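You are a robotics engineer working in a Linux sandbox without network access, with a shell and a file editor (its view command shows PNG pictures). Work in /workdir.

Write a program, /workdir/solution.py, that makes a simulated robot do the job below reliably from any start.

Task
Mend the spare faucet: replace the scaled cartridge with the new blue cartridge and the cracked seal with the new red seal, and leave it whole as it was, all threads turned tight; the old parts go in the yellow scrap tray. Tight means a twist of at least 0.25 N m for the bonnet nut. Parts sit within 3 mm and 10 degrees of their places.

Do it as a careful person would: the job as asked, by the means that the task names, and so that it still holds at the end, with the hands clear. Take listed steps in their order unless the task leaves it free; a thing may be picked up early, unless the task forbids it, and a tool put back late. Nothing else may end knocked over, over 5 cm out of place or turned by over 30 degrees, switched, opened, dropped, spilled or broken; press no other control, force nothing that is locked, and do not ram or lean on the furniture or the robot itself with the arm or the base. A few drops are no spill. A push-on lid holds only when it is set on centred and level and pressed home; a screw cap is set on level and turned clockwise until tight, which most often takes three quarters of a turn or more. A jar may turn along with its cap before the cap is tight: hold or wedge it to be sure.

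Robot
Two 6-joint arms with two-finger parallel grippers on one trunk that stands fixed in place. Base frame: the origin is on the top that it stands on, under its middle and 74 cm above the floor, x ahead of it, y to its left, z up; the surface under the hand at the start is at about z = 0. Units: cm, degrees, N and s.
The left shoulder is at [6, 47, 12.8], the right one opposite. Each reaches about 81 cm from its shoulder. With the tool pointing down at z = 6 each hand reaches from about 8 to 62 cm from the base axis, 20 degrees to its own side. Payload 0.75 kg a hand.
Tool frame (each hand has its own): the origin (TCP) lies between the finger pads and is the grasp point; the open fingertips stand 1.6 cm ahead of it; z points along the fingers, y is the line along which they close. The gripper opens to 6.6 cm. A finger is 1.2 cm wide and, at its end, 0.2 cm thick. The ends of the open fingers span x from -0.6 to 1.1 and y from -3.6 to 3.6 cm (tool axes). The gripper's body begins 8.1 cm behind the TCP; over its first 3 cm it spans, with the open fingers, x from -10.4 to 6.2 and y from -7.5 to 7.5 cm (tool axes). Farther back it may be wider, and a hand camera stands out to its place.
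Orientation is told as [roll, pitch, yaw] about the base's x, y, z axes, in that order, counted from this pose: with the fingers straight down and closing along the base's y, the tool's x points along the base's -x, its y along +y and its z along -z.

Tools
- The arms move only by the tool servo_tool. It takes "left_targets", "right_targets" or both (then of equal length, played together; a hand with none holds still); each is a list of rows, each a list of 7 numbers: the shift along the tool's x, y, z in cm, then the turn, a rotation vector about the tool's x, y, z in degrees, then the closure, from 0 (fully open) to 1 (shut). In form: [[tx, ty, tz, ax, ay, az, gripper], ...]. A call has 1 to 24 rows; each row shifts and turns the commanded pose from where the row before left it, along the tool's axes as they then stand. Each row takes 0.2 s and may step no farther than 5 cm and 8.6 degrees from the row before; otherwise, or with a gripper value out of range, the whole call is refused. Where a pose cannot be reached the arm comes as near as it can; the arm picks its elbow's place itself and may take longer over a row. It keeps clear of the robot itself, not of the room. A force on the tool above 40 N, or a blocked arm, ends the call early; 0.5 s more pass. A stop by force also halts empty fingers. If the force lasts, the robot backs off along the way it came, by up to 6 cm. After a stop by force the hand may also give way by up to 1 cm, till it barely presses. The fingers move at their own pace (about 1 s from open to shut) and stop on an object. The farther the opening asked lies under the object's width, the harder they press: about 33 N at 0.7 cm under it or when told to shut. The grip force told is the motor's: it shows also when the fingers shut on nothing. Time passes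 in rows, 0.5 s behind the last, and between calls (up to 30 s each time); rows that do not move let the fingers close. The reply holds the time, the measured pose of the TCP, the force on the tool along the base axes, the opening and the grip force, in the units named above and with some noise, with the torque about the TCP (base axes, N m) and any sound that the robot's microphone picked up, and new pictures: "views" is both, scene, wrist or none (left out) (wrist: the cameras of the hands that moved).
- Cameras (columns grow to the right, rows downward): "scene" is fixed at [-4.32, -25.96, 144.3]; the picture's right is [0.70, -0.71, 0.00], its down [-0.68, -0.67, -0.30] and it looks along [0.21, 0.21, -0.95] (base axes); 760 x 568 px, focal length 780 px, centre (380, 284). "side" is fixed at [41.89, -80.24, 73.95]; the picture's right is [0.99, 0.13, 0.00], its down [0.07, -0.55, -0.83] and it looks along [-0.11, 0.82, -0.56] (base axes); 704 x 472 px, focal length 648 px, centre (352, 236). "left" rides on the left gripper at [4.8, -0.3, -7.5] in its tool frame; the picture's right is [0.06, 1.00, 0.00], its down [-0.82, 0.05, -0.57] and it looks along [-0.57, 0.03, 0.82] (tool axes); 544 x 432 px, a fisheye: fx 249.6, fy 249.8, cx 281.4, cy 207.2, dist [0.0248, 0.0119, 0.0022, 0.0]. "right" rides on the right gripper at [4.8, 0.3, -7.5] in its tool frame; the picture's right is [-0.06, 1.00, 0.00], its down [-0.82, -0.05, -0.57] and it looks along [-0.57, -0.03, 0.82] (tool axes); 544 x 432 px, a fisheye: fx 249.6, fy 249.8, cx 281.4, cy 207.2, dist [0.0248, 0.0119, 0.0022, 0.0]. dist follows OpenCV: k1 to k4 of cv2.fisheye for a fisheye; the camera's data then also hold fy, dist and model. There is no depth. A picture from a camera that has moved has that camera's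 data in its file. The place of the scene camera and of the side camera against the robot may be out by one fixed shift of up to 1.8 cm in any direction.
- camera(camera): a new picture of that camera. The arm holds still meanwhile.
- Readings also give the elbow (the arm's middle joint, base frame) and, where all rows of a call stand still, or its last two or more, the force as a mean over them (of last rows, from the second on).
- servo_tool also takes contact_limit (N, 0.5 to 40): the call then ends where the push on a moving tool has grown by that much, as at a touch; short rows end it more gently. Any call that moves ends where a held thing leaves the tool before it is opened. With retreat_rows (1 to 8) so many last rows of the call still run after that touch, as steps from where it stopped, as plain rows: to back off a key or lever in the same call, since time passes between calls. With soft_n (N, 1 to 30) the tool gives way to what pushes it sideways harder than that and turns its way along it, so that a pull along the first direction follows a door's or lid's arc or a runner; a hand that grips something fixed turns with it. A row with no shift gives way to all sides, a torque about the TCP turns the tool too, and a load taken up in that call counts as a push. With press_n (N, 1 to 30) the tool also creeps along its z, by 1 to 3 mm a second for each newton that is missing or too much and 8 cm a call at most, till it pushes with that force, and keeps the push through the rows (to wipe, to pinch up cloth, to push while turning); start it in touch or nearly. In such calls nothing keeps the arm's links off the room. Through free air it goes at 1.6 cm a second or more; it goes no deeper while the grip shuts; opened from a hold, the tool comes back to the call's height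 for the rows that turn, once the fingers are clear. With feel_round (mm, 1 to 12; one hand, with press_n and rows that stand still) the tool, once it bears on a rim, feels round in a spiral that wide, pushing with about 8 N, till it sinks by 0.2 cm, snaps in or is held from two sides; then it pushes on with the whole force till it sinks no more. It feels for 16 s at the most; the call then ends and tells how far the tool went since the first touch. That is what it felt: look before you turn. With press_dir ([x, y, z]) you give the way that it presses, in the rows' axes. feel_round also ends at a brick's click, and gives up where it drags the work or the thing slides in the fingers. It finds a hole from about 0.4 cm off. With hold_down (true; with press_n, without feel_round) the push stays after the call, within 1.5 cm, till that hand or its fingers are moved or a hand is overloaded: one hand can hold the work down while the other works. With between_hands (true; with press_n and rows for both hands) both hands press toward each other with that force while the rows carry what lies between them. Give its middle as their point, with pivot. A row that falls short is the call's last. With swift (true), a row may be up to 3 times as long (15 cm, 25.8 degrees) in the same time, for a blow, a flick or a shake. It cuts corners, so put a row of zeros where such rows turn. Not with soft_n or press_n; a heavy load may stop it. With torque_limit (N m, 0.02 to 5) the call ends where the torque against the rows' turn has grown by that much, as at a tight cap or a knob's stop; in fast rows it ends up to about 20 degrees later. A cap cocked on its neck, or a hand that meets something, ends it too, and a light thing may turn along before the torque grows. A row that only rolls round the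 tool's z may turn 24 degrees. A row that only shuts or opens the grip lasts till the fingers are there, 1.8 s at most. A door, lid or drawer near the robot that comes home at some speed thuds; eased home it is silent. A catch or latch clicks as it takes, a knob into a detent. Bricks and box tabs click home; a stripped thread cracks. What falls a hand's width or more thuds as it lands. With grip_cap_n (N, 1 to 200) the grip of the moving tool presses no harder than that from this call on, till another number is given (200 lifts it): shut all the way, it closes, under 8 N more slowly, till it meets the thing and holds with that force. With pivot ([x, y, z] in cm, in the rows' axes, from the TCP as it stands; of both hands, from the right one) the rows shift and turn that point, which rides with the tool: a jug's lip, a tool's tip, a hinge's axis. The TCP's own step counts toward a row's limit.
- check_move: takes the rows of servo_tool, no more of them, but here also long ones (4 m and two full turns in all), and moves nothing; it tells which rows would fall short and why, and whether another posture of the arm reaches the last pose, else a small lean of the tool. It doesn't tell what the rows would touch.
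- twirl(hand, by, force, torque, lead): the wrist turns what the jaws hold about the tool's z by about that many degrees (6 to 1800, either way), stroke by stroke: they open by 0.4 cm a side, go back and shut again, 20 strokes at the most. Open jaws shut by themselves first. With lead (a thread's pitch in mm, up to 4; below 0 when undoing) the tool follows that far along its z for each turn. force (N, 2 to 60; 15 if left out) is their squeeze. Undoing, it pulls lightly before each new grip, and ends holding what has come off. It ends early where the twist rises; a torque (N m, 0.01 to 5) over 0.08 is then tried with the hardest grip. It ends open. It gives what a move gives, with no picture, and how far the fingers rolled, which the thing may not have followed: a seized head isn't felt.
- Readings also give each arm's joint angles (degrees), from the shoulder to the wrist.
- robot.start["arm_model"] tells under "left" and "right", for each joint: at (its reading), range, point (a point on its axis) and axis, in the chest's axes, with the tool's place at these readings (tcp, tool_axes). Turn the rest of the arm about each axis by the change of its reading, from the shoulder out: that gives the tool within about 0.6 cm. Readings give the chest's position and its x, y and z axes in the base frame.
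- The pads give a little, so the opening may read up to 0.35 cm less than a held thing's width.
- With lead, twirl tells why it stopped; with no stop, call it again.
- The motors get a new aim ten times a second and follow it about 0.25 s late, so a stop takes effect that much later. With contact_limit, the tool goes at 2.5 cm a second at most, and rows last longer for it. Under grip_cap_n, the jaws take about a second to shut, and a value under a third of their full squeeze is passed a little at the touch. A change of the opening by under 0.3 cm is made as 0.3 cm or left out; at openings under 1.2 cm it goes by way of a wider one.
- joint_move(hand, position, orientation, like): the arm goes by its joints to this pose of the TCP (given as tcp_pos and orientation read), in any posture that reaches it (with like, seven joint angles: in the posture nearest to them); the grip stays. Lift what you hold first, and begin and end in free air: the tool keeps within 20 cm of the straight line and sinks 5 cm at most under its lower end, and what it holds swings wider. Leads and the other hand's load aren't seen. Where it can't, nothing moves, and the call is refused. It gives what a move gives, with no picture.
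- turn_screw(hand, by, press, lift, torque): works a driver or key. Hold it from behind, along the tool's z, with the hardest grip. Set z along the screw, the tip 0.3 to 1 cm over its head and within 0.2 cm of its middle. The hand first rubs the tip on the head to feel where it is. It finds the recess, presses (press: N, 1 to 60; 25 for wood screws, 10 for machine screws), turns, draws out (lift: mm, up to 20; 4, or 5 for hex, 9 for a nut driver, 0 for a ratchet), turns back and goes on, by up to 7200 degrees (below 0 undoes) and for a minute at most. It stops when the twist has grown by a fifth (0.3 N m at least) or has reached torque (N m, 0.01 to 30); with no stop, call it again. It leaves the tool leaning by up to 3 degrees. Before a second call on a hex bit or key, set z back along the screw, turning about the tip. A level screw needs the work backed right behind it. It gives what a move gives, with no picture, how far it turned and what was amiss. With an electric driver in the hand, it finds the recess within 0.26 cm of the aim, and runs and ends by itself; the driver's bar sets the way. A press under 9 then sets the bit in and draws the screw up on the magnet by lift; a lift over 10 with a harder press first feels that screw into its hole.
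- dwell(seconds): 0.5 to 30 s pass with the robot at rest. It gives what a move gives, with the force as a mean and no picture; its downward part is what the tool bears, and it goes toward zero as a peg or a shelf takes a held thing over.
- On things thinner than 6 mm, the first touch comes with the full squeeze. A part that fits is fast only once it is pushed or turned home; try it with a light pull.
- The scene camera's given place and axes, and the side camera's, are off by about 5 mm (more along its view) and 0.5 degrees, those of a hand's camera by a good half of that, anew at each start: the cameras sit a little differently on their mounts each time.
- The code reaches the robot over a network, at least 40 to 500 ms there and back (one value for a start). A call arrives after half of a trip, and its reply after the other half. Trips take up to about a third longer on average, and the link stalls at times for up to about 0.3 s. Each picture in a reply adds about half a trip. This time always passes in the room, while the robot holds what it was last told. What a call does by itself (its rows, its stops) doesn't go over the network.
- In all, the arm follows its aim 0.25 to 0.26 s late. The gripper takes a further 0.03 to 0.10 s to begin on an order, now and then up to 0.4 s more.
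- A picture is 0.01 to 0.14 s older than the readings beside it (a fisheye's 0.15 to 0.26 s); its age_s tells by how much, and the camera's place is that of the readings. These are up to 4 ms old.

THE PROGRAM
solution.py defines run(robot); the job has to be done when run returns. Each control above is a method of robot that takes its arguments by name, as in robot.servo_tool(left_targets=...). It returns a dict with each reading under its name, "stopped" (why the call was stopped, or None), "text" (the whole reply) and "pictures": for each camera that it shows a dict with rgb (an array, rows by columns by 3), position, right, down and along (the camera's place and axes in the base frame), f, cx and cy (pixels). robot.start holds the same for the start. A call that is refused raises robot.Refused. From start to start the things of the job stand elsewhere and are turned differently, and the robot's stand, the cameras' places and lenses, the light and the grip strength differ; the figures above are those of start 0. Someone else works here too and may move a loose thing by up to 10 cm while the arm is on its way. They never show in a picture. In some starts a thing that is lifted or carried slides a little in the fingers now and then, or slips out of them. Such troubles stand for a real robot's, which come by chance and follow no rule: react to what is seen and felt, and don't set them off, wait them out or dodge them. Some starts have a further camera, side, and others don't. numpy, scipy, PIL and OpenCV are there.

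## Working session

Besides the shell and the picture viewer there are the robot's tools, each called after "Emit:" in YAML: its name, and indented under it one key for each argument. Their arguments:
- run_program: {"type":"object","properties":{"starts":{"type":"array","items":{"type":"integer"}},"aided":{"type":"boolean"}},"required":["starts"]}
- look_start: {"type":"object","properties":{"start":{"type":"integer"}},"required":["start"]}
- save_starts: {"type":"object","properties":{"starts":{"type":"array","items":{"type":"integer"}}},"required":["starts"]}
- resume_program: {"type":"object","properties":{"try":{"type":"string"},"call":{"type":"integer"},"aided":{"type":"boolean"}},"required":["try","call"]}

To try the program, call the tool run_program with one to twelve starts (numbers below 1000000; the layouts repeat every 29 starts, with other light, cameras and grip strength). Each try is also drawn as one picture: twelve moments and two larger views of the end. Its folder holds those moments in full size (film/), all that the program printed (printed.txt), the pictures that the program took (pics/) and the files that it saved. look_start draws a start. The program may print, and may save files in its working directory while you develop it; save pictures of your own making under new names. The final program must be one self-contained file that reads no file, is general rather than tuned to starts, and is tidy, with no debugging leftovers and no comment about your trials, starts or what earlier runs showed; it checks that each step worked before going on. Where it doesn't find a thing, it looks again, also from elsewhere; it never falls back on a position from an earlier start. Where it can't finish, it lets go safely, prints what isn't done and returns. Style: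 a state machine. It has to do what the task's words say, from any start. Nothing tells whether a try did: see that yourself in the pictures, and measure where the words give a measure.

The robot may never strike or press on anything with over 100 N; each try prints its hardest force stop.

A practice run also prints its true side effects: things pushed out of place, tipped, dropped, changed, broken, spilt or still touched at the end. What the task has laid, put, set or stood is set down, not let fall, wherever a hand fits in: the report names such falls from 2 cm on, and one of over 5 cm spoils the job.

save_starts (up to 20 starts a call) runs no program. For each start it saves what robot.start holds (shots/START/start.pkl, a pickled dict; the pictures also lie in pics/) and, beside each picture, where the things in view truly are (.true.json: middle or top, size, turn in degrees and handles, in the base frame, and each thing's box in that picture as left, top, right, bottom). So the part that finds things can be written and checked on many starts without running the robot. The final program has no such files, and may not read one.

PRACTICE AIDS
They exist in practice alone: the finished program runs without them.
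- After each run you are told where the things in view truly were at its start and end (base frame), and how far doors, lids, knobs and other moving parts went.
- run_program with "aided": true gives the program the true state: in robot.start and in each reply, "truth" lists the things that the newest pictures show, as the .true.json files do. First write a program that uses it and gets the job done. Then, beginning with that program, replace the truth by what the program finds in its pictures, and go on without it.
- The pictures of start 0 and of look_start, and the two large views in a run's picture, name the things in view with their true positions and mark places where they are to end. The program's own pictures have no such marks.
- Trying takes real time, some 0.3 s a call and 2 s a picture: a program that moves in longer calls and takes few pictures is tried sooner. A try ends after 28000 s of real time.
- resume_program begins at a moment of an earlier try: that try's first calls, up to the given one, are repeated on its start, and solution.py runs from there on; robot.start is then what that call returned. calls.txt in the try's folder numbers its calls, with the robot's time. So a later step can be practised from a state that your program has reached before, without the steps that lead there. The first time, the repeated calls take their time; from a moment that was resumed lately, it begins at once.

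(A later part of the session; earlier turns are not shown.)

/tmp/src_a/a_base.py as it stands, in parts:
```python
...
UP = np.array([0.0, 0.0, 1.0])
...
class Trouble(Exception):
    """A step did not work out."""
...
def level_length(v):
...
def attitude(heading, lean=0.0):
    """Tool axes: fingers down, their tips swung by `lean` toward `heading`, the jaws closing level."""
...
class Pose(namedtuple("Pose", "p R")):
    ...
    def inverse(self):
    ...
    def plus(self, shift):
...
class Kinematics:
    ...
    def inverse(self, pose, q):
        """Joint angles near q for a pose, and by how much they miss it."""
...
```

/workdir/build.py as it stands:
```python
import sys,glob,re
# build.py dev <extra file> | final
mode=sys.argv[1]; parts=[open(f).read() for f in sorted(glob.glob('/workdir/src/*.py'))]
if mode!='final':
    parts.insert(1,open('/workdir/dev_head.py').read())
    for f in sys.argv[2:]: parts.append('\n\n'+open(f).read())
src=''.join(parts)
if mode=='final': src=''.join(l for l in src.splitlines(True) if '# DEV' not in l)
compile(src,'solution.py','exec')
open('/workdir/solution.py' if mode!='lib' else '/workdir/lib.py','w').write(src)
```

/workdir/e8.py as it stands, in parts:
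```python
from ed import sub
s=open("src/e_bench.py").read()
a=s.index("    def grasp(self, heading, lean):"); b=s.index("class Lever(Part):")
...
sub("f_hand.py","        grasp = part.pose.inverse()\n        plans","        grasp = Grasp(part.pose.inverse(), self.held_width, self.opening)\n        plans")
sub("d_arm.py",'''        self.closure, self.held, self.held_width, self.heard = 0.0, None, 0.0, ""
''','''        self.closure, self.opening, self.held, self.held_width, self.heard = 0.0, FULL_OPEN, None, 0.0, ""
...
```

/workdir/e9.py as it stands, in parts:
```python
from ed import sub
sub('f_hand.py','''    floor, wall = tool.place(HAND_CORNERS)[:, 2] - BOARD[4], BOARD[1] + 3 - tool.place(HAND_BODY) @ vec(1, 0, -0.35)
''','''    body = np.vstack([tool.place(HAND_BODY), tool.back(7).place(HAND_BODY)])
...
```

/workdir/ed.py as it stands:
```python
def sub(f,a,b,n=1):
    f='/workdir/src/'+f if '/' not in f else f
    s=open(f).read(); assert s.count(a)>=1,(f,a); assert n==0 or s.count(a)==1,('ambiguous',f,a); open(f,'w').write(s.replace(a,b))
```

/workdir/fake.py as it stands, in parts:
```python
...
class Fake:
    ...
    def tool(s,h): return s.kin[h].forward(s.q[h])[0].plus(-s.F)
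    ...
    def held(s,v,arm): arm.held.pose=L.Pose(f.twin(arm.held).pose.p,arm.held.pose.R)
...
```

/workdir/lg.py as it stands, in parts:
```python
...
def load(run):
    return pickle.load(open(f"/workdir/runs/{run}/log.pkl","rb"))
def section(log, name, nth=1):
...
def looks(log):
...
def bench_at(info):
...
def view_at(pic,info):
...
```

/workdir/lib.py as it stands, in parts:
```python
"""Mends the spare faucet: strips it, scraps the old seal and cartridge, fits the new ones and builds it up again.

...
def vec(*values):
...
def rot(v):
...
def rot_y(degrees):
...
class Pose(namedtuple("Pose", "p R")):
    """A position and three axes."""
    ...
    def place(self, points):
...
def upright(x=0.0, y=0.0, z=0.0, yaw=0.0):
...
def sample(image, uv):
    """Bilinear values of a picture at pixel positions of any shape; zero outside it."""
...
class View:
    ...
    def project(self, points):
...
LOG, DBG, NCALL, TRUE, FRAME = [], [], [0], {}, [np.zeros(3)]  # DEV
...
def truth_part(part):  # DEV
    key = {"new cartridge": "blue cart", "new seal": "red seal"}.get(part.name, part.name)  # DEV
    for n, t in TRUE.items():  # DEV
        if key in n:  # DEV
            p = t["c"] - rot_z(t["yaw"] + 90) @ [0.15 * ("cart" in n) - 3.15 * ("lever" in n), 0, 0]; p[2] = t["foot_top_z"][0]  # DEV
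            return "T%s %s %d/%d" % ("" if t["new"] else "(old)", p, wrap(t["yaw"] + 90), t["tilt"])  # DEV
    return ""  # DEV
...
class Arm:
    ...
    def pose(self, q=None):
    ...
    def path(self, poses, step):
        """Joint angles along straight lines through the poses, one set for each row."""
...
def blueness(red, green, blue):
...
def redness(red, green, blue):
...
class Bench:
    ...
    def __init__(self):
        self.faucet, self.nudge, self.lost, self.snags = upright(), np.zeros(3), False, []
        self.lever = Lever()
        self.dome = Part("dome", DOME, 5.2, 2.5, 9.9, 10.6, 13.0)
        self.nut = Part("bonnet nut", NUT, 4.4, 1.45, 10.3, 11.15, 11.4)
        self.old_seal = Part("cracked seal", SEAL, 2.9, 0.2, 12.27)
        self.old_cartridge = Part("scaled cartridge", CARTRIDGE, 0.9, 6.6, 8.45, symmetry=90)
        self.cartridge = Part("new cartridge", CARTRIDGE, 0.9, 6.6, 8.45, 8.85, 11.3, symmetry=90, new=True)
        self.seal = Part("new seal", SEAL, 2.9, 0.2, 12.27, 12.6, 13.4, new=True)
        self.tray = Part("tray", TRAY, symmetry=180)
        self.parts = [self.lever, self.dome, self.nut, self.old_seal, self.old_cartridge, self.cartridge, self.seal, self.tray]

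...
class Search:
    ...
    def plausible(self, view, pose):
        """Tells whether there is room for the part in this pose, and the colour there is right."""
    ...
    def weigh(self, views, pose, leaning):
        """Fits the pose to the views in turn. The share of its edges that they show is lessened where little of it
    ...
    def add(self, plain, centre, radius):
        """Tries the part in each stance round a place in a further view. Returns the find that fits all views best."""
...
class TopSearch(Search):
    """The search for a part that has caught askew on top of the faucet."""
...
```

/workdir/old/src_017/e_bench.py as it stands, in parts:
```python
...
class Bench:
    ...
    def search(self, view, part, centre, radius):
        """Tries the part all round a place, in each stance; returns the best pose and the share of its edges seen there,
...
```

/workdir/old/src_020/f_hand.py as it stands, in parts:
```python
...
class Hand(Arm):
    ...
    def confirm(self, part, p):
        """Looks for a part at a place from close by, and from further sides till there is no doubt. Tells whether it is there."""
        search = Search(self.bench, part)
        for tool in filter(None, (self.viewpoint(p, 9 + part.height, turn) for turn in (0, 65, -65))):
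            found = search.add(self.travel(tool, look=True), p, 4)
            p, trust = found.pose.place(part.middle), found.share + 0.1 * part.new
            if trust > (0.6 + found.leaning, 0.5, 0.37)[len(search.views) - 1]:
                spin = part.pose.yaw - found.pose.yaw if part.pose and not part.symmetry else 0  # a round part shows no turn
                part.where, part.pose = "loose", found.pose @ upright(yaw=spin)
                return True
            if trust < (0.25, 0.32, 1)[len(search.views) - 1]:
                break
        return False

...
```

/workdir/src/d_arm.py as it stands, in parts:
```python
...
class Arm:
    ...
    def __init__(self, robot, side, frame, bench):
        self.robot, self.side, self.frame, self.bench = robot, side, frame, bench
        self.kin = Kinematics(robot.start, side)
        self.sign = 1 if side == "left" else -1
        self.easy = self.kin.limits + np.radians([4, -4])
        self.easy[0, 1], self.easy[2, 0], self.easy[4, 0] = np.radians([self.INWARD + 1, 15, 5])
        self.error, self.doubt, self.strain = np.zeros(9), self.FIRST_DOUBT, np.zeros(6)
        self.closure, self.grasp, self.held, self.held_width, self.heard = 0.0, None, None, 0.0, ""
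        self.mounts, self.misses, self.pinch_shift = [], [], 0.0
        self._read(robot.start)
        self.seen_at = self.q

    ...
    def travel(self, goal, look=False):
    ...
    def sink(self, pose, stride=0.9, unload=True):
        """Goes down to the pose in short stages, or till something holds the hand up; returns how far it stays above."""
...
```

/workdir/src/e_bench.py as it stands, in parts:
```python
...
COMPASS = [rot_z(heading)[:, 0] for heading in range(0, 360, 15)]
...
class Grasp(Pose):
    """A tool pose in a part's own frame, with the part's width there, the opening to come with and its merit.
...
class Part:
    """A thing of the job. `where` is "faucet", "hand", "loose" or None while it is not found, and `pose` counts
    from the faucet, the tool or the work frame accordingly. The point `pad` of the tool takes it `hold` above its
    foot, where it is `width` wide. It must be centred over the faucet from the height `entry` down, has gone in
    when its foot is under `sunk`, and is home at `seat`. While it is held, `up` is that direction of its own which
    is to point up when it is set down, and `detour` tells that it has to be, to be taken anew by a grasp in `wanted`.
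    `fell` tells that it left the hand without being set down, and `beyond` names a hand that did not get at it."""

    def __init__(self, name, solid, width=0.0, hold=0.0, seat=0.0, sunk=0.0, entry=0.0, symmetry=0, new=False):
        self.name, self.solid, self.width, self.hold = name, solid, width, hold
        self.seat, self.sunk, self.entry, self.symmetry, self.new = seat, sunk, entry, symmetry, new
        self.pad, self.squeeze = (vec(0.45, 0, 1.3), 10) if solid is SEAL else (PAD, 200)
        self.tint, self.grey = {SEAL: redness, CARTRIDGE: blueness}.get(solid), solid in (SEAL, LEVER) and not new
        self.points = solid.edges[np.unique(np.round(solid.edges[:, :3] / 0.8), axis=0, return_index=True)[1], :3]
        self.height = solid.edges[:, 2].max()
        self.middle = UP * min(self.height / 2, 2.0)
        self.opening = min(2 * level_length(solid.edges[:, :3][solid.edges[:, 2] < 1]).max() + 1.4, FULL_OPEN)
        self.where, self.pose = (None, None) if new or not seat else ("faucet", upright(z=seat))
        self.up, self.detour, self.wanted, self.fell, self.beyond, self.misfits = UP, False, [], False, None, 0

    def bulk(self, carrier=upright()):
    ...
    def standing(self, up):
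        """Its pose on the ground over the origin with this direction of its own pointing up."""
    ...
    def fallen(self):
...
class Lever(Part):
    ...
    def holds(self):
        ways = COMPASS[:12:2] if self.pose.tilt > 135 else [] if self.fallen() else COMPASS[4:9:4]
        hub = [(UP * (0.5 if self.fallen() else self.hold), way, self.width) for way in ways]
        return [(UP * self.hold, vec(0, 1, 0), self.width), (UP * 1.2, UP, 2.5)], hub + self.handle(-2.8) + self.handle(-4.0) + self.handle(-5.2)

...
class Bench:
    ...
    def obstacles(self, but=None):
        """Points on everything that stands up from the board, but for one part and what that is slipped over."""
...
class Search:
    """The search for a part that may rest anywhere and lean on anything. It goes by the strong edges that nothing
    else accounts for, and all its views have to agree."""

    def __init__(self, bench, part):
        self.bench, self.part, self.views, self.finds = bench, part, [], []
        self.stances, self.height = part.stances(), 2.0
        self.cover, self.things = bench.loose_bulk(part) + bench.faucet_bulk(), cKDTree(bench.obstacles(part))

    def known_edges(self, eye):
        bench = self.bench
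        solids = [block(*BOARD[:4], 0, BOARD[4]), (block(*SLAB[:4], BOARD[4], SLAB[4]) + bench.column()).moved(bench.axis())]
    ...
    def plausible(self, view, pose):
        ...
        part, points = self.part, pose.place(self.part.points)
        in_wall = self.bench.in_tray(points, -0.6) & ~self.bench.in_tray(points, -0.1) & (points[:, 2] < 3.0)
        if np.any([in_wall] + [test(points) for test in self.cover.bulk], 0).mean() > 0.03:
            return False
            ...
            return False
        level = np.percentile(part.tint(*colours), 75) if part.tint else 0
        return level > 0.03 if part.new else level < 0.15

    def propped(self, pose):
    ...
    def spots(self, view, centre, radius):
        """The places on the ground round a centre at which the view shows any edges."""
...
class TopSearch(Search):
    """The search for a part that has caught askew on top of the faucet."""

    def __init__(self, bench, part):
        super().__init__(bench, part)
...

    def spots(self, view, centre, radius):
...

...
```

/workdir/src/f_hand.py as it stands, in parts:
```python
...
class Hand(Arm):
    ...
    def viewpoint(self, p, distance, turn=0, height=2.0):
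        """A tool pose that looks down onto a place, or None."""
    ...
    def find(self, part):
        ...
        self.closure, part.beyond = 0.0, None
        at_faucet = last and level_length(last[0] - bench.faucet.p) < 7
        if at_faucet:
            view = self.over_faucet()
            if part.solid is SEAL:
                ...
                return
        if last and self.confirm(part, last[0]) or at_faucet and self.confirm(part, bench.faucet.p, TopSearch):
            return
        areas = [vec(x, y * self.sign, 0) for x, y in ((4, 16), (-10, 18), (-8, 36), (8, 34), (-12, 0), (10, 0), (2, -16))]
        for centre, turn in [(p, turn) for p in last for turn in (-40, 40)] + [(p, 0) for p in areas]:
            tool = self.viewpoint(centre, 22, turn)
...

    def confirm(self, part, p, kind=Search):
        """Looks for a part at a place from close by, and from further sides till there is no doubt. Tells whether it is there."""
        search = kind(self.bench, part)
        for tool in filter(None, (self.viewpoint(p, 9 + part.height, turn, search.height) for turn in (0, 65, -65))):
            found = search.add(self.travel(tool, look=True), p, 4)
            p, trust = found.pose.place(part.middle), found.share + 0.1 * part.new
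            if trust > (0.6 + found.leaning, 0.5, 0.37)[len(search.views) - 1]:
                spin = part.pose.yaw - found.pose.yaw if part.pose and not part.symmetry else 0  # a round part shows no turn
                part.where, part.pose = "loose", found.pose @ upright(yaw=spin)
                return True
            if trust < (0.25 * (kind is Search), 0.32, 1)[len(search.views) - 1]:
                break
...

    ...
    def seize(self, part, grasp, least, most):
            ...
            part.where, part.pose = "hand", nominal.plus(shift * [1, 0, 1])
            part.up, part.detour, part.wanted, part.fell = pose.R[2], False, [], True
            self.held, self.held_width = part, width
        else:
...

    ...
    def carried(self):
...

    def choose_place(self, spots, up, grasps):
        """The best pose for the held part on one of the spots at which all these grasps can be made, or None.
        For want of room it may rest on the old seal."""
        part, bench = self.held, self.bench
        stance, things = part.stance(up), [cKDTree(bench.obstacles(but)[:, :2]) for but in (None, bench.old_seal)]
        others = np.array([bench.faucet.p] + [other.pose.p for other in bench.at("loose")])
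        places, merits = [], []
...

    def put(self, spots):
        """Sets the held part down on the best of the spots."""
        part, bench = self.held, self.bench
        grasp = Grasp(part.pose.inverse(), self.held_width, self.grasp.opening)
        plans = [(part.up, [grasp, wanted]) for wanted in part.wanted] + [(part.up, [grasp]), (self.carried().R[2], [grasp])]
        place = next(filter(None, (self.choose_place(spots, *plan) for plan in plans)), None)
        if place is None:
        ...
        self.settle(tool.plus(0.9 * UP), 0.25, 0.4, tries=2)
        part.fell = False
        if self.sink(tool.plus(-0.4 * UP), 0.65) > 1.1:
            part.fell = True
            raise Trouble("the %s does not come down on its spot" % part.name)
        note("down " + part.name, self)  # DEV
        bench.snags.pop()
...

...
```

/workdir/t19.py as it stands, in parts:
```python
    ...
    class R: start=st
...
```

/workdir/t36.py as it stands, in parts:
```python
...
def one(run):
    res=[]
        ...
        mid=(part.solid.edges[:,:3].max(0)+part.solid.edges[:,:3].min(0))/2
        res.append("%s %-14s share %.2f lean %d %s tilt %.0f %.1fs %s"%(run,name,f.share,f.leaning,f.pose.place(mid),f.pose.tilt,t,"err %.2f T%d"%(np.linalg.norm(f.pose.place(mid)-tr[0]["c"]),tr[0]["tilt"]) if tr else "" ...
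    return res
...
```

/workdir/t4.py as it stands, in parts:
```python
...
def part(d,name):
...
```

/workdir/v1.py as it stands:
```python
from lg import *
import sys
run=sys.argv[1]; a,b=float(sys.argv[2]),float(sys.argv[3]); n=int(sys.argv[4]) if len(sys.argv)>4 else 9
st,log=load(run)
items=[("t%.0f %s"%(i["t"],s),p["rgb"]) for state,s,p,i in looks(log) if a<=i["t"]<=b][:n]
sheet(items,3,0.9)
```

```bash
cd /workdir; cat > t53.py <<'EOF'
from lg import *
import lib, time, glob, os, re
from lib import *
names={'lever':'lever','dome':'dome','bonnet nut':'nut','scaled cartridge':'old_cartridge','new cartridge':'cartridge','cracked seal':'old_seal','new seal':'seal'}
lib.dbg=lambda *a,**k:None
for d in sorted(glob.glob('runs/019_*')+glob.glob('runs/02[01]_*')):
    run=d.split('/')[1]
    if not os.path.exists(d+'/log.pkl'): continue
    try: st,log=load(run)
    except Exception as e: continue
    want=None; done=set()
    for e in log:
        if e[0]=='note' and e[1].startswith('find '): want=e[1][5:]
        elif e[0]=='look' and want:
            side,p,i=e[1:4]; name=want; want=None
            cam=np.array(i['camera'][0])
            if name in names and np.hypot(*cam[:2])<9 and 22<cam[2]<30 and name not in done:
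                done.add(name)
                b=bench_at(i); part=getattr(b,names[name]); part.where=None; S=TopSearch(b,part)
                f=S.add(view_at(p,i),np.zeros(3),4)
                tr=[(t['c'],t['tilt']) for k,t in i['truth'].items() if all(w in k for w in name.replace('bonnet ','').split()[-1:]) and (('new' in k)==name.startswith('new'))]
                print(run,name,'t%.0f'%i['t'],'%.2f'%f.share,f.pose.place(part.middle),'tilt %.0f'%f.pose.tilt,'TRUE',tr[:1])
EOF
OMP_NUM_THREADS=1 python3 t53.py 2>&1 | grep -v SEARCH | cut -c1-200
```

```text
019_start290 cracked seal t298 0.31 [ 2.4   0.76 17.84] tilt 47 TRUE [(array([ 0.1,  0.1, 13.1]), 20)]
019_start303 dome t45 0.66 [ 0.02 -0.15 11.94] tilt 0 TRUE [(array([ 0. ,  0. , 12.1]), 0)]
019_start310 cracked seal t183 0.13 [ 1.64  1.93 14.09] tilt 78 TRUE [(array([1.4, 4.6, 4.3]), 174)]
020_start324 lever t22 0.58 [-2.48 -0.09 16.09] tilt 11 TRUE [(array([-3.2,  0. , 15.7]), 12)]
020_start326 dome t481 0.26 [-0.66  1.4  14.34] tilt 22 TRUE [(array([-0.6,  1. , 14.2]), 30)]
020_start330 bonnet nut t385 0.10 [-0.82  2.23 15.38] tilt 107 TRUE [(array([-2.3,  9. ,  4.3]), 129)]
020_start337 new seal t311 0.00 [0.  0.  0.2] tilt 0 TRUE [(array([-3.4, -5.4,  4.1]), 180)]
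020_start338 cracked seal t181 0.18 [ 1.62  1.05 14.42] tilt 65 TRUE [(array([1.9, 6.6, 4.1]), 180)]
020_start341 lever t580 0.26 [ 3.45  3.34 18.39] tilt 145 TRUE [(array([-5.7,  2.5,  5. ]), 178)]
020_start345 new cartridge t258 0.00 [0. 0. 2.] tilt 0 TRUE [(array([-2.9, -4.3,  7.7]), 0)]
020_start347 bonnet nut t152 0.71 [-0.02  0.05 12.28] tilt 1 TRUE [(array([ 0. ,  0. , 12.3]), 0)]
021_start324 lever t565 0.22 [ 3.89  3.75 18.49] tilt 157 TRUE [(array([-3. , 12.5,  2. ]), 178)]
021_start326 dome t470 0.16 [ 0.11  1.44 16.02] tilt 57 TRUE [(array([-0.5,  1. , 14.2]), 30)]
021_start330 bonnet nut t390 0.68 [-0.04 -0.04 12.24] tilt 1 TRUE [(array([ 0. ,  0. , 12.3]), 0)]
021_start337 new seal t328 0.57 [ 0.08 -0.17 13.13] tilt 21 TRUE [(array([ 0.1,  0. , 13.2]), 27)]
021_start338 lever t23 0.27 [ 3.23  3.14 17.64] tilt 133 TRUE [(array([-17. ,  11. ,   1.1]), 178)]
021_start340 scaled cartridge t265 0.07 [ 0.91 -0.08 12.83] tilt 84 TRUE [(array([ 3.7, 12. ,  2.5]), 90)]
021_start341 lever t521 0.25 [ 3.74  3.12 18.14] tilt 148 TRUE [(array([ 1.8, 18.3,  2.1]), 90)]
021_start342 bonnet nut t152 0.43 [ 1.91 -0.25 16.58] tilt 136 TRUE [(array([ 2.6, -5.1,  5.3]), 180)]
021_start344 dome t44 0.76 [ 0.05  1.17 13.99] tilt 32 TRUE [(array([ 0. ,  1.3, 14.1]), 32)]
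021_start347 cracked seal t241 0.36 [-0.35  0.32 13.41] tilt 7 TRUE [(array([-0.3,  0.1, 13.1]), 4)]
```

```bash
cd /workdir; python3 v1.py 021_start326 469 492 6; cat > t52.py <<'EOF'
from lg import *
import lib, time
from lib import *
st,log=load('021_start326'); ls=[(p,i) for s,sd,p,i in looks(log) if 469<i['t']<492 and sd=='left']
print([round(i['t']) for p,i in ls])
print(ls[0][1]['truth']['faucet dome'])
for order in ([0,2,3],[0,1,3],[0,3,4]):
    b=bench_at(ls[0][1]); part=b.dome; part.where=None; S=TopSearch(b,part)
    lib.TRUE.update(ls[0][1]['truth'])
    for k in order:
        t0=time.process_time(); f=S.add(view_at(*ls[k]),np.zeros(3),4)
        print(k,f.share,f.pose.p,f.pose.R[:,2],'cpu %.1f'%(time.process_time()-t0))
    for tilt in (30,):
      for z in (12.3,12.6,):
        g=Pose(vec(0,0.0,z),rot(np.radians(-tilt)*vec(0.9,0.43,0)))
        for vs in (S.views[:1],S.views):
            f=S.weigh(vs,g,True); print('true-ish',len(vs),tilt,z,'%.2f'%f.share,f.pose.p,f.pose.R[:,2],[S.plausible(v,f.pose) for _,v in S.views], np.any([t(f.pose.place(part.points)) for t in S.cover.bulk],0).mean())
EOF
OMP_NUM_THREADS=1 python3 t52.py | grep -v SEARCH
```

```text
[470, 472, 475, 478, 484, 490]
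{'name': 'faucet dome', 'centre': [34.0, 6.0, 14.2], 'size': [5.2, 5.2, 4.2], 'yaw': -85.0, 'tilt': 30, 'foot_top_z': [10.7, 17.7], 'c': array([-0.5,  1. , 14.2]), 'new': True}
0 0.15605087280273439 [ 1.04  0.04 14.95] [-0.46  0.7   0.54] cpu 0.7
2 0.5157848417758941 [ 0.09 -0.   12.09] [-0.25  0.42  0.87] cpu 3.6
3 0.46658901572227474 [ 0.02  0.04 12.22] [-0.23  0.43  0.87] cpu 5.7
true-ish 1 30 12.3 0.67 [ 0.03 -0.   12.14] [-0.23  0.43  0.87] [True, True, True] 0.02564102564102564
true-ish 3 30 12.3 0.49 [ 0.08  0.02 12.19] [-0.24  0.44  0.87] [True, True, True] 0.02564102564102564
true-ish 1 30 12.6 0.66 [ 0.02  0.01 12.15] [-0.23  0.43  0.87] [True, True, True] 0.019230769230769232
true-ish 3 30 12.6 0.50 [ 0.11  0.   12.19] [-0.24  0.44  0.86] [True, True, True] 0.02564102564102564
0 0.15605087280273439 [ 1.04  0.04 14.95] [-0.46  0.7   0.54] cpu 0.6
1 0.6212028980255127 [-0.    0.13 12.27] [-0.23  0.43  0.87] cpu 3.4
3 0.5582897086938222 [ 0.01  0.04 12.26] [-0.23  0.43  0.87] cpu 5.9
true-ish 1 30 12.3 0.67 [ 0.03 -0.   12.14] [-0.23  0.43  0.87] [True, True, True] 0.02564102564102564
true-ish 3 30 12.3 0.53 [ 0.02  0.02 12.28] [-0.23  0.44  0.87] [True, True, True] 0.02564102564102564
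true-ish 1 30 12.6 0.66 [ 0.02  0.01 12.15] [-0.23  0.43  0.87] [True, True, True] 0.019230769230769232
true-ish 3 30 12.6 0.53 [ 0.03  0.02 12.28] [-0.23  0.44  0.87] [True, True, True] 0.02564102564102564
0 0.15605087280273439 [ 1.04  0.04 14.95] [-0.46  0.7   0.54] cpu 0.6
3 0.5432768732309341 [ 0.05  0.03 12.19] [-0.23  0.43  0.87] cpu 3.8
4 0.5531455198923746 [-0.01 -0.02 12.21] [-0.26  0.44  0.86] cpu 5.9
true-ish 1 30 12.3 0.67 [ 0.03 -0.   12.14] [-0.23  0.43  0.87] [True, True, True] 0.02564102564102564
true-ish 3 30 12.3 0.22 [-0.01 -0.04 12.21] [-0.26  0.45  0.86] [False, False, False] 0.038461538461538464
true-ish 1 30 12.6 0.66 [ 0.02  0.01 12.15] [-0.23  0.43  0.87] [True, True, True] 0.019230769230769232
true-ish 3 30 12.6 0.00 [ 0.02 -0.19 12.17] [-0.27  0.47  0.84] [False, False, False] 0.05128205128205128
```

View /workdir/pics/m.png

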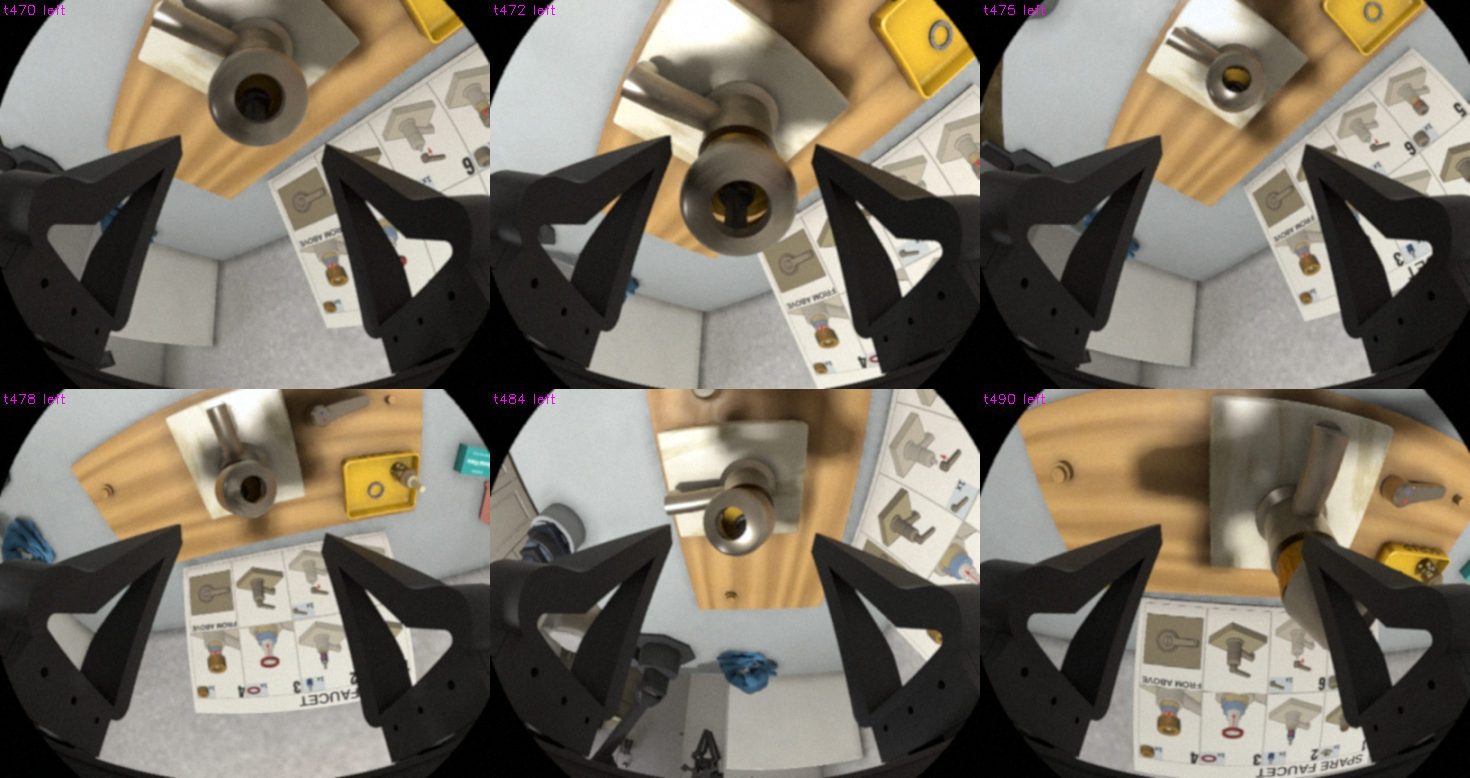

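```bash
cd /workdir; cat > e10.py <<'EOF'
from ed import sub
sub('e_bench.py','''    else accounts for, and all its views have to agree."""
''','''    else accounts for, and all its views have to agree."""
    OVERLAP = 0.03  # the share of the part that may seem to lie inside other things
''')
sub('e_bench.py','0).mean() > 0.03:','0).mean() > self.OVERLAP:')
sub('e_bench.py','''    """The search for a part that has caught askew on top of the faucet."""
''','''    """The search for a part that has caught askew on top of the faucet."""
    OVERLAP = 0.12
''')
EOF
PYTHONPATH=. python3 e10.py; python3 build.py lib; OMP_NUM_THREADS=1 python3 t53.py 2>&1 | grep -v SEARCH | cut -c1-200
```

```text
019_start290 cracked seal t298 0.17 [ 0.51  1.44 14.14] tilt 22 TRUE [(array([ 0.1,  0.1, 13.1]), 20)]
019_start303 dome t45 0.66 [ 0.02 -0.15 11.94] tilt 0 TRUE [(array([ 0. ,  0. , 12.1]), 0)]
019_start310 cracked seal t183 0.12 [ 1.8   1.28 12.81] tilt 6 TRUE [(array([1.4, 4.6, 4.3]), 174)]
020_start324 lever t22 0.52 [-2.5  -0.06 16.12] tilt 11 TRUE [(array([-3.2,  0. , 15.7]), 12)]
020_start326 dome t481 0.61 [-0.51  0.87 13.88] tilt 29 TRUE [(array([-0.6,  1. , 14.2]), 30)]
020_start330 bonnet nut t385 0.07 [-1.07  2.18 15.4 ] tilt 117 TRUE [(array([-2.3,  9. ,  4.3]), 129)]
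020_start337 new seal t311 0.00 [0.  0.  0.2] tilt 0 TRUE [(array([-3.4, -5.4,  4.1]), 180)]
020_start338 cracked seal t181 0.19 [ 1.55  1.01 13.2 ] tilt 26 TRUE [(array([1.9, 6.6, 4.1]), 180)]
020_start341 lever t580 0.26 [ 3.45  3.34 18.39] tilt 145 TRUE [(array([-5.7,  2.5,  5. ]), 178)]
020_start345 new cartridge t258 0.00 [0. 0. 2.] tilt 0 TRUE [(array([-2.9, -4.3,  7.7]), 0)]
020_start347 bonnet nut t152 0.71 [-0.02  0.05 12.28] tilt 1 TRUE [(array([ 0. ,  0. , 12.3]), 0)]
021_start324 lever t565 0.22 [ 3.89  3.75 18.49] tilt 157 TRUE [(array([-3. , 12.5,  2. ]), 178)]
021_start326 dome t470 0.69 [-0.45  0.88 13.88] tilt 29 TRUE [(array([-0.5,  1. , 14.2]), 30)]
021_start330 bonnet nut t390 0.69 [-0.04 -0.02 12.26] tilt 1 TRUE [(array([ 0. ,  0. , 12.3]), 0)]
021_start337 new seal t328 0.57 [ 0.08 -0.17 13.13] tilt 21 TRUE [(array([ 0.1,  0. , 13.2]), 27)]
021_start338 lever t23 0.27 [ 3.23  3.14 17.64] tilt 133 TRUE [(array([-17. ,  11. ,   1.1]), 178)]
021_start340 scaled cartridge t265 0.13 [ 1.05 -0.1  12.38] tilt 62 TRUE [(array([ 3.7, 12. ,  2.5]), 90)]
021_start341 lever t521 0.25 [ 3.74  3.12 18.14] tilt 148 TRUE [(array([ 1.8, 18.3,  2.1]), 90)]
021_start342 bonnet nut t152 0.43 [ 1.91 -0.25 16.58] tilt 136 TRUE [(array([ 2.6, -5.1,  5.3]), 180)]
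021_start344 dome t44 0.76 [ 0.04  1.18 14.  ] tilt 32 TRUE [(array([ 0. ,  1.3, 14.1]), 32)]
021_start347 cracked seal t241 0.36 [-0.35  0.32 13.41] tilt 7 TRUE [(array([-0.3,  0.1, 13.1]), 4)]
```

```bash
cd /workdir; cat > t54.py <<'EOF'
from lg import *
import lib, time, glob, os, re
from lib import *
lib.dbg=lambda *a,**k:None
res={}
for d in sorted(glob.glob('runs/014_*')+glob.glob('runs/019_*')+glob.glob('runs/02[01]_*')):
    run=d.split('/')[1]
    try: st,log=load(run)
    except Exception as e: continue
    for n,(s,sd,p,i) in enumerate(looks(log)):
        if n%3: continue
        b=bench_at(i); v=None; cam=np.array(i['camera'][0])
        for part in (b.dome,b.nut,b.lever,b.old_seal,b.old_cartridge):
            if part.where=='loose' and np.linalg.norm(cam-part.pose.p)<22:
                v=v or view_at(p,i); uv=v.project(part.pose.place(part.points*[0.84,0.84,1]))
                if sample(v.clear,uv).mean()<0.95: continue
                c=sample(v.soft,uv).T
                res.setdefault(part.name,[]).append((np.percentile(redness(*c),75),np.percentile(blueness(*c),75),run,round(i['t'])))
for k,r in res.items():
    print(k,len(r),'red',[(round(x[0],2),x[2],x[3]) for x in sorted(r,key=lambda x:-x[0])[:3]],'blue',[(round(x[1],2),x[2],x[3]) for x in sorted(r,key=lambda x:-x[1])[:3]])
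st,log=load('021_start344')
for s,sd,p,i in looks(log):
    if 75<i['t']<100:
        v=view_at(p,i); b=bench_at(i)
        for pose in (upright(5.5,41.5,2.5)@Pose(vec(0,0,0),rot_y(90))@upright(z=-2),upright(14.3,47.8,0)):
            c=sample(v.soft,v.project(pose.place(b.dome.points*[0.84,0.84,1]))).T
            print(round(i['t']),'%.2f %.2f'%(np.percentile(redness(*c),75),np.percentile(blueness(*c),75)),end=' | ')
        print()
EOF
OMP_NUM_THREADS=1 timeout 500 python3 t54.py 2>&1 | cut -c1-300
```

```text
dome 85 red [(np.float32(0.01), '021_start342', 182), (np.float32(0.01), '021_start342', 732), (np.float32(0.01), '020_start342', 650)] blue [(np.float32(0.16), '021_start344', 94), (np.float32(-0.12), '019_start307', 476), (np.float32(-0.14), '019_start307', 52)]
cracked seal 75 red [(np.float32(0.05), '019_start300', 331), (np.float32(0.04), '019_start300', 366), (np.float32(0.04), '014_start43', 312)] blue [(np.float32(0.18), '014_start41', 448), (np.float32(-0.02), '019_start307', 196), (np.float32(-0.06), '019_start310', 219)]
scaled cartridge 49 red [(np.float32(-0.01), '020_start342', 748), (np.float32(-0.01), '021_start342', 830), (np.float32(-0.02), '020_start340', 272)] blue [(np.float32(-0.24), '019_start307', 222), (np.float32(-0.3), '014_start32', 524), (np.float32(-0.32), '019_start310', 241)]
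bonnet nut 48 red [(np.float32(0.05), '021_start342', 195), (np.float32(0.02), '019_start291', 143), (np.float32(0.02), '020_start342', 506)] blue [(np.float32(-0.0), '019_start293', 253), (np.float32(-0.11), '021_start342', 216), (np.float32(-0.27), '019_start294', 236)]
lever 73 red [(np.float32(0.01), '021_start342', 229), (np.float32(0.01), '020_start342', 58), (np.float32(0.01), '021_start342', 54)] blue [(np.float32(-0.0), '019_start307', 328), (np.float32(-0.0), '021_start347', 494), (np.float32(-0.04), '021_start341', 503)]
76 -0.40 0.14 | 76 0.17 -0.08 | 
79 -0.51 0.20 | 79 0.20 -0.09 | 
85 -0.54 0.20 | 85 0.17 -0.13 | 
94 -0.04 0.16 | 94 0.26 -0.18 | 
98 -0.41 0.12 | 98 0.16 -0.13 | 
```

```bash
cd /workdir; cat > e10.py <<'EOF'
from ed import sub
sub('e_bench.py','''        level = np.percentile(part.tint(*colours), 75) if part.tint else 0
        return level > 0.03 if part.new else level < 0.15
''','''        levels = {tint: np.percentile(tint(*colours), 75) for tint in (redness, blueness)}
        return levels[part.tint] > 0.03 if part.new else max(levels.values()) < 0.1
''')
sub('e_bench.py','''        ways = COMPASS[:12:2] if self.pose.tilt > 135 else [] if self.fallen() else COMPASS[4:9:4]
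        hub = [(UP * (0.5 if self.fallen() else self.hold), way, self.width) for way in ways]
''','''        hub = [(UP * 0.5, COMPASS[0], 2.55)] if self.fallen() else [(UP * self.hold, way, self.width) for way in COMPASS[4:9:4]]
''')
sub('e_bench.py','''`fell` tells that it left the hand without being set down, and `beyond` names a hand that did not get at it."""''',
'''`fell` tells that it left the hand without being set down, `aloft` that it was lost over the faucet,
    and `beyond` names a hand that did not get at it."""''')
sub('e_bench.py','''        self.up, self.detour, self.wanted, self.fell, self.beyond, self.misfits = UP, False, [], False, None, 0
''','''        self.up, self.detour, self.wanted, self.misfits = UP, False, [], 0
        self.fell, self.aloft, self.beyond = False, False, None
''')
sub('f_hand.py','''        at_faucet = last and level_length(last[0] - bench.faucet.p) < 7
        if at_faucet:
''','''        part.aloft |= any(level_length(p - bench.faucet.p) < 7 for p in last)
        if part.aloft:
''')
sub('f_hand.py','''                return
        if last and self.confirm(part, last[0]) or at_faucet and self.confirm(part, bench.faucet.p, TopSearch):
            return
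''','''                return
            if self.confirm(part, bench.faucet.p, TopSearch, [view]):
                return
        if last and self.confirm(part, last[0]):
            return
''')
sub('f_hand.py','''    def confirm(self, part, p, kind=Search):''','''    def confirm(self, part, p, kind=Search, views=()):''')
sub('f_hand.py','''        for tool in filter(None, (self.viewpoint(p, 9 + part.height, turn, search.height) for turn in (0, 65, -65))):
            found = search.add(self.travel(tool, look=True), p, 4)
''','''        tools = (self.viewpoint(p, 9 + part.height, turn, search.height) for turn in (0, 65, -65)[len(views):])
        for view in chain(views, (self.travel(tool, look=True) for tool in tools if tool)):
            found = search.add(view, p, 4)
''')
sub('f_hand.py','(0.25 * (kind is Search), 0.32, 1)','(0.25, 0.32, 1)')
sub('f_hand.py','''            part.up, part.detour, part.wanted, part.fell = pose.R[2], False, [], True
''','''            part.up, part.detour, part.wanted, part.fell, part.aloft = pose.R[2], False, [], True, False
''')
sub('f_hand.py','''    def choose_place(self, spots, up, grasps):
        """The best pose for the held part on one of the spots at which all these grasps can be made, or None.
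        For want of room it may rest on the old seal."""
        part, bench = self.held, self.bench
        stance, things = part.stance(up), [cKDTree(bench.obstacles(but)[:, :2]) for but in (None, bench.old_seal)]
''','''    def choose_place(self, spots, stance, grasps):
        """The best pose for the held part, in this stance on one of the spots, at which all these grasps can be made, or None.
        For want of room it may rest on the old seal."""
        part, bench = self.held, self.bench
        things = [cKDTree(bench.obstacles(but)[:, :2]) for but in (None, bench.old_seal)]
''')
sub('f_hand.py','''        """Sets the held part down on the best of the spots."""
        part, bench = self.held, self.bench
        grasp = Grasp(part.pose.inverse(), self.held_width, self.grasp.opening)
        plans = [(part.up, [grasp, wanted]) for wanted in part.wanted] + [(part.up, [grasp]), (self.carried().R[2], [grasp])]
''','''        """Sets the held part down on the best of the spots: as it should stand, or failing that as it is held."""
        part, bench = self.held, self.bench
        grasp = Grasp(part.pose.inverse(), self.held_width, self.grasp.opening)
        stances = [part.stance(part.up), part.stance(self.carried().R[2]), part.standing(grasp.R @ attitude(0, 15)[2])]
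        plans = [(stances[0], [grasp, wanted]) for wanted in part.wanted] + [(stance, [grasp]) for stance in stances]
''')
sub('f_hand.py','''        part.fell = False
        if self.sink(tool.plus(-0.4 * UP), 0.65) > 1.1:
            part.fell = True
            raise Trouble("the %s does not come down on its spot" % part.name)
''','''        part.fell, self.baulks = False, self.baulks + 1
        if self.sink(tool.plus(-0.4 * UP), 0.65) > 1.1 and self.baulks < 3:
            part.fell = True
            raise Trouble("the %s does not come down on its spot" % part.name)
        self.baulks = 0
''')
sub('d_arm.py','self.mounts, self.misses, self.pinch_shift = [], [], 0.0','self.mounts, self.misses, self.baulks, self.pinch_shift = [], [], 0, 0.0')
EOF
PYTHONPATH=. python3 e10.py; sed -n 1,22p src/a_base.py; cat t47.py | head -60
```

```text
"""Mends the spare faucet: strips it, scraps the old seal and cartridge, fits the new ones and builds it up again.

The hand cameras find everything by fitting the parts' known shapes to picture edges. Lengths are in cm."""
import copy
import re
from collections import Counter, namedtuple
from operator import attrgetter

import cv2
import numpy as np
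from scipy.spatial import cKDTree

UP = np.array([0.0, 0.0, 1.0])
FULL_OPEN = 6.6


class Trouble(Exception):
    """A step did not work out."""


# ---------------------------------------------------------------- geometry

"""how often has a part that fell onto the slab no grasp"""
import fake, numpy as np, sys, io, pickle, os, time
from scipy.spatial import cKDTree
from t44 import scene
def cases(layout,n):
    L,f,job,b,hand=scene(layout); rng=np.random.RandomState(layout); b.tray.where,b.tray.pose='loose',f.b.tray.pose
    P={1:dict(lever=(-4,12,-75),dome=(10.5,10.2,0),nut=(-.5,21,0)),-1:dict(lever=(9,-16,34),dome=(-4,-14,0),nut=(3,-25,0))}[hand.sign]
    b.cartridge.where,b.cartridge.pose='loose',f.b.cartridge.pose; b.seal.where,b.seal.pose='loose',f.b.seal.pose
    order=[b.lever,b.dome,b.nut,b.old_seal,b.old_cartridge,b.cartridge,b.seal]
    for k,part in enumerate(order):
        h=hand if k<3 else job.hands['left' if k<5 else 'right']
        part.where=None; col=cKDTree(b.column().edges[:,:3]); bulk=b.loose_bulk()+b.faucet_bulk()
        for j in range(n if k!=4 else 0):
            st=part.stances()[0]; st=st[rng.randint(len(st))]
            def ok(pose):
                pts=pose.place(part.points)
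                return L.inside(L.SLAB,pose.place(part.middle),1) and col.query(pose.place(part.solid.edges[::5,:3]))[0].min()>.15 and not any(t(pts).any() for t in bulk.bulk)
            while True:
                q=np.array([rng.normal(-3,4),h.sign*rng.normal(2,4),0]); pose=L.upright(q[0],q[1],L.SLAB[4],rng.uniform(0,360))@st
                if ok(pose): break
            part.where,part.pose='loose',pose
            yield L,job,h,part
        part.where='loose'
        if k<3: x,y,yaw=P[part.name.split()[-1]]; part.pose=L.upright(x,y,.87,yaw)@part.stances()[0][0]
        elif k<5: part.pose=L.upright(*[(9,19),(7,24)][k-3],1.3)
        else: part.where,part.pose='faucet',L.upright(z=part.seat)
def one(layout):
    out=[]
    for L,job,h,part in cases(layout,int(sys.argv[1])):
        res=None; t0=time.process_time()
        for hand in (h,job.hands[L.OPPOSITE[h.side]]):
            hand.may_pass=lambda poses:True
            g=hand.choose_grasp(part,part.any_grasps())
            if g is None and hand is h and part.fallen(): g=hand.choose_grasp(part,part.righting_grasps())
            if g is None and hasattr(hand,'choose_shove') and hand.choose_shove(part): res='shove'; break
            if g is not None: res='own' if hand is h else 'other'; break
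        c=part.pose.place(part.middle); out.append((part.name,res,layout,c.round(1).tolist(),round(part.pose.yaw),round(part.pose.tilt),round(time.process_time()-t0,1)))
    return out
if __name__=='__main__':
    from multiprocessing import Pool
    from collections import Counter
    res=sum(Pool(2).map(one,[0,1,2,3]),[])
    for name in dict.fromkeys(r[0] for r in res): print(name,dict(Counter(r[1] for r in res if r[0]==name)),'cpu max',max(r[-1] for r in res if r[0]==name))
    for r in res:
        if r[1] is None and len(sys.argv)>2: print(r)
```

```bash
cd /workdir; cat > e10.py <<'EOF'
from ed import sub
sub('a_base.py','from operator import','from itertools import chain\nfrom operator import')
sub('e_bench.py','''        hub = [(UP * 0.5, COMPASS[0], 2.55)] if self.fallen() else [(UP * self.hold, way, self.width) for way in COMPASS[4:9:4]]
''','''        hub = [(UP * 0.5, way, 2.55) for way in COMPASS[:7:6]] if self.fallen() else [(UP * self.hold, way, self.width) for way in COMPASS[4:9:4]]
''')
sub('f_hand.py','''                part.where, part.pose = "loose", found.pose @ upright(yaw=spin)
''','''                part.where, part.pose, part.aloft = "loose", found.pose @ upright(yaw=spin), part.aloft and trust < 0.5
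''')
EOF
PYTHONPATH=. python3 e10.py; python3 build.py lib; python3 build.py dev dev_tail.py; cat t44.py | head -50
```

```text
"""how often has a fallen part no grasp"""
import fake, numpy as np, sys, io, pickle, os, time
from scipy.spatial import cKDTree
def scene(layout):
    L,f=fake.load(layout,None); L.DBG[:]=[io.StringIO()]; job=L.Job(f); job.visits['survey']=1; job.survey(); b=job.bench; hand=job.use()
    return L,f,job,b,hand
def cases(layout,n):
    L,f,job,b,hand=scene(layout); rng=np.random.RandomState(layout); b.tray.where,b.tray.pose='loose',f.b.tray.pose
    P={1:dict(lever=(-4,12,-75),dome=(10.5,10.2,0),nut=(-.5,21,0)),-1:dict(lever=(9,-16,34),dome=(-4,-14,0),nut=(3,-25,0))}[hand.sign]
    b.cartridge.where,b.cartridge.pose='loose',f.b.cartridge.pose; b.seal.where,b.seal.pose='loose',f.b.seal.pose
    order=[b.lever,b.dome,b.nut,b.old_seal,b.old_cartridge,b.cartridge,b.seal]
    for k,part in enumerate(order):
        h=hand if k<3 else job.hands['left' if k<5 else 'right']
        part.where=None; things=b.obstacles(); things=things[things[:,2]<8]; tree=cKDTree(things[:,:2]); bulk=b.loose_bulk()+b.faucet_bulk()
        for j in range(n):
            st=part.stances()[0]; st=st[rng.randint(len(st))]
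            def ok(pose):
                pts=pose.place(part.points); g=[b.ground(p) for p in pts[::3]]
                if np.ptp(g)>1 or np.ptp(b.in_tray(pts)*1.)>0 or pts[:,0].max()>17: return False
                near=things[:,2]>max(g)+.2
                return np.linalg.norm(pts[:,None,:2]-things[near][:,:2],axis=-1).min()>.25 and not any(t(pts).any() for t in bulk.bulk)
            while True:
                q=np.array([rng.normal(2,7),h.sign*rng.normal(12,10),0]); pose=L.upright(q[0],q[1],b.ground(q),rng.uniform(0,360))@st
                if ok(pose): break
            if j%2:
                d=L.rot_z(rng.uniform(0,360))[:,0]*.2
                for _ in range(30):
                    if not ok(pose.plus(d)): break
                    pose=pose.plus(d)
                pose=pose.plus((b.ground(pose.place(part.middle))-b.ground(q))*L.UP)
            part.where,part.pose='loose',pose
            yield L,job,h,part
        part.where='loose'
        if k<3: x,y,yaw=P[part.name.split()[-1]]; part.pose=L.upright(x,y,.87,yaw)@part.stances()[0][0]
        elif k<5: part.pose=L.upright(*[(9,19),(7,24)][k-3],1.3)
        else: part.where,part.pose='faucet',L.upright(z=part.seat)
def one(layout):
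    out=[]
    for L,job,h,part in cases(layout,int(sys.argv[1])):
        res=None
        for hand in (h,job.hands[L.OPPOSITE[h.side]]):
            hand.may_pass=lambda poses:True
            g=hand.choose_grasp(part,part.any_grasps())
            if g is None and hand is h and part.fallen(): g=hand.choose_grasp(part,part.righting_grasps())
            if g is None and hasattr(hand,'choose_shove') and hand.choose_shove(part): res='shove'; break
            if g is not None: res='own' if hand is h else 'other'; break
        c=part.pose.place(part.middle); out.append((part.name,res,layout,c.round(1).tolist(),round(part.pose.yaw),round(part.pose.tilt)))
    return out
if __name__=='__main__':
    from multiprocessing import Pool
```

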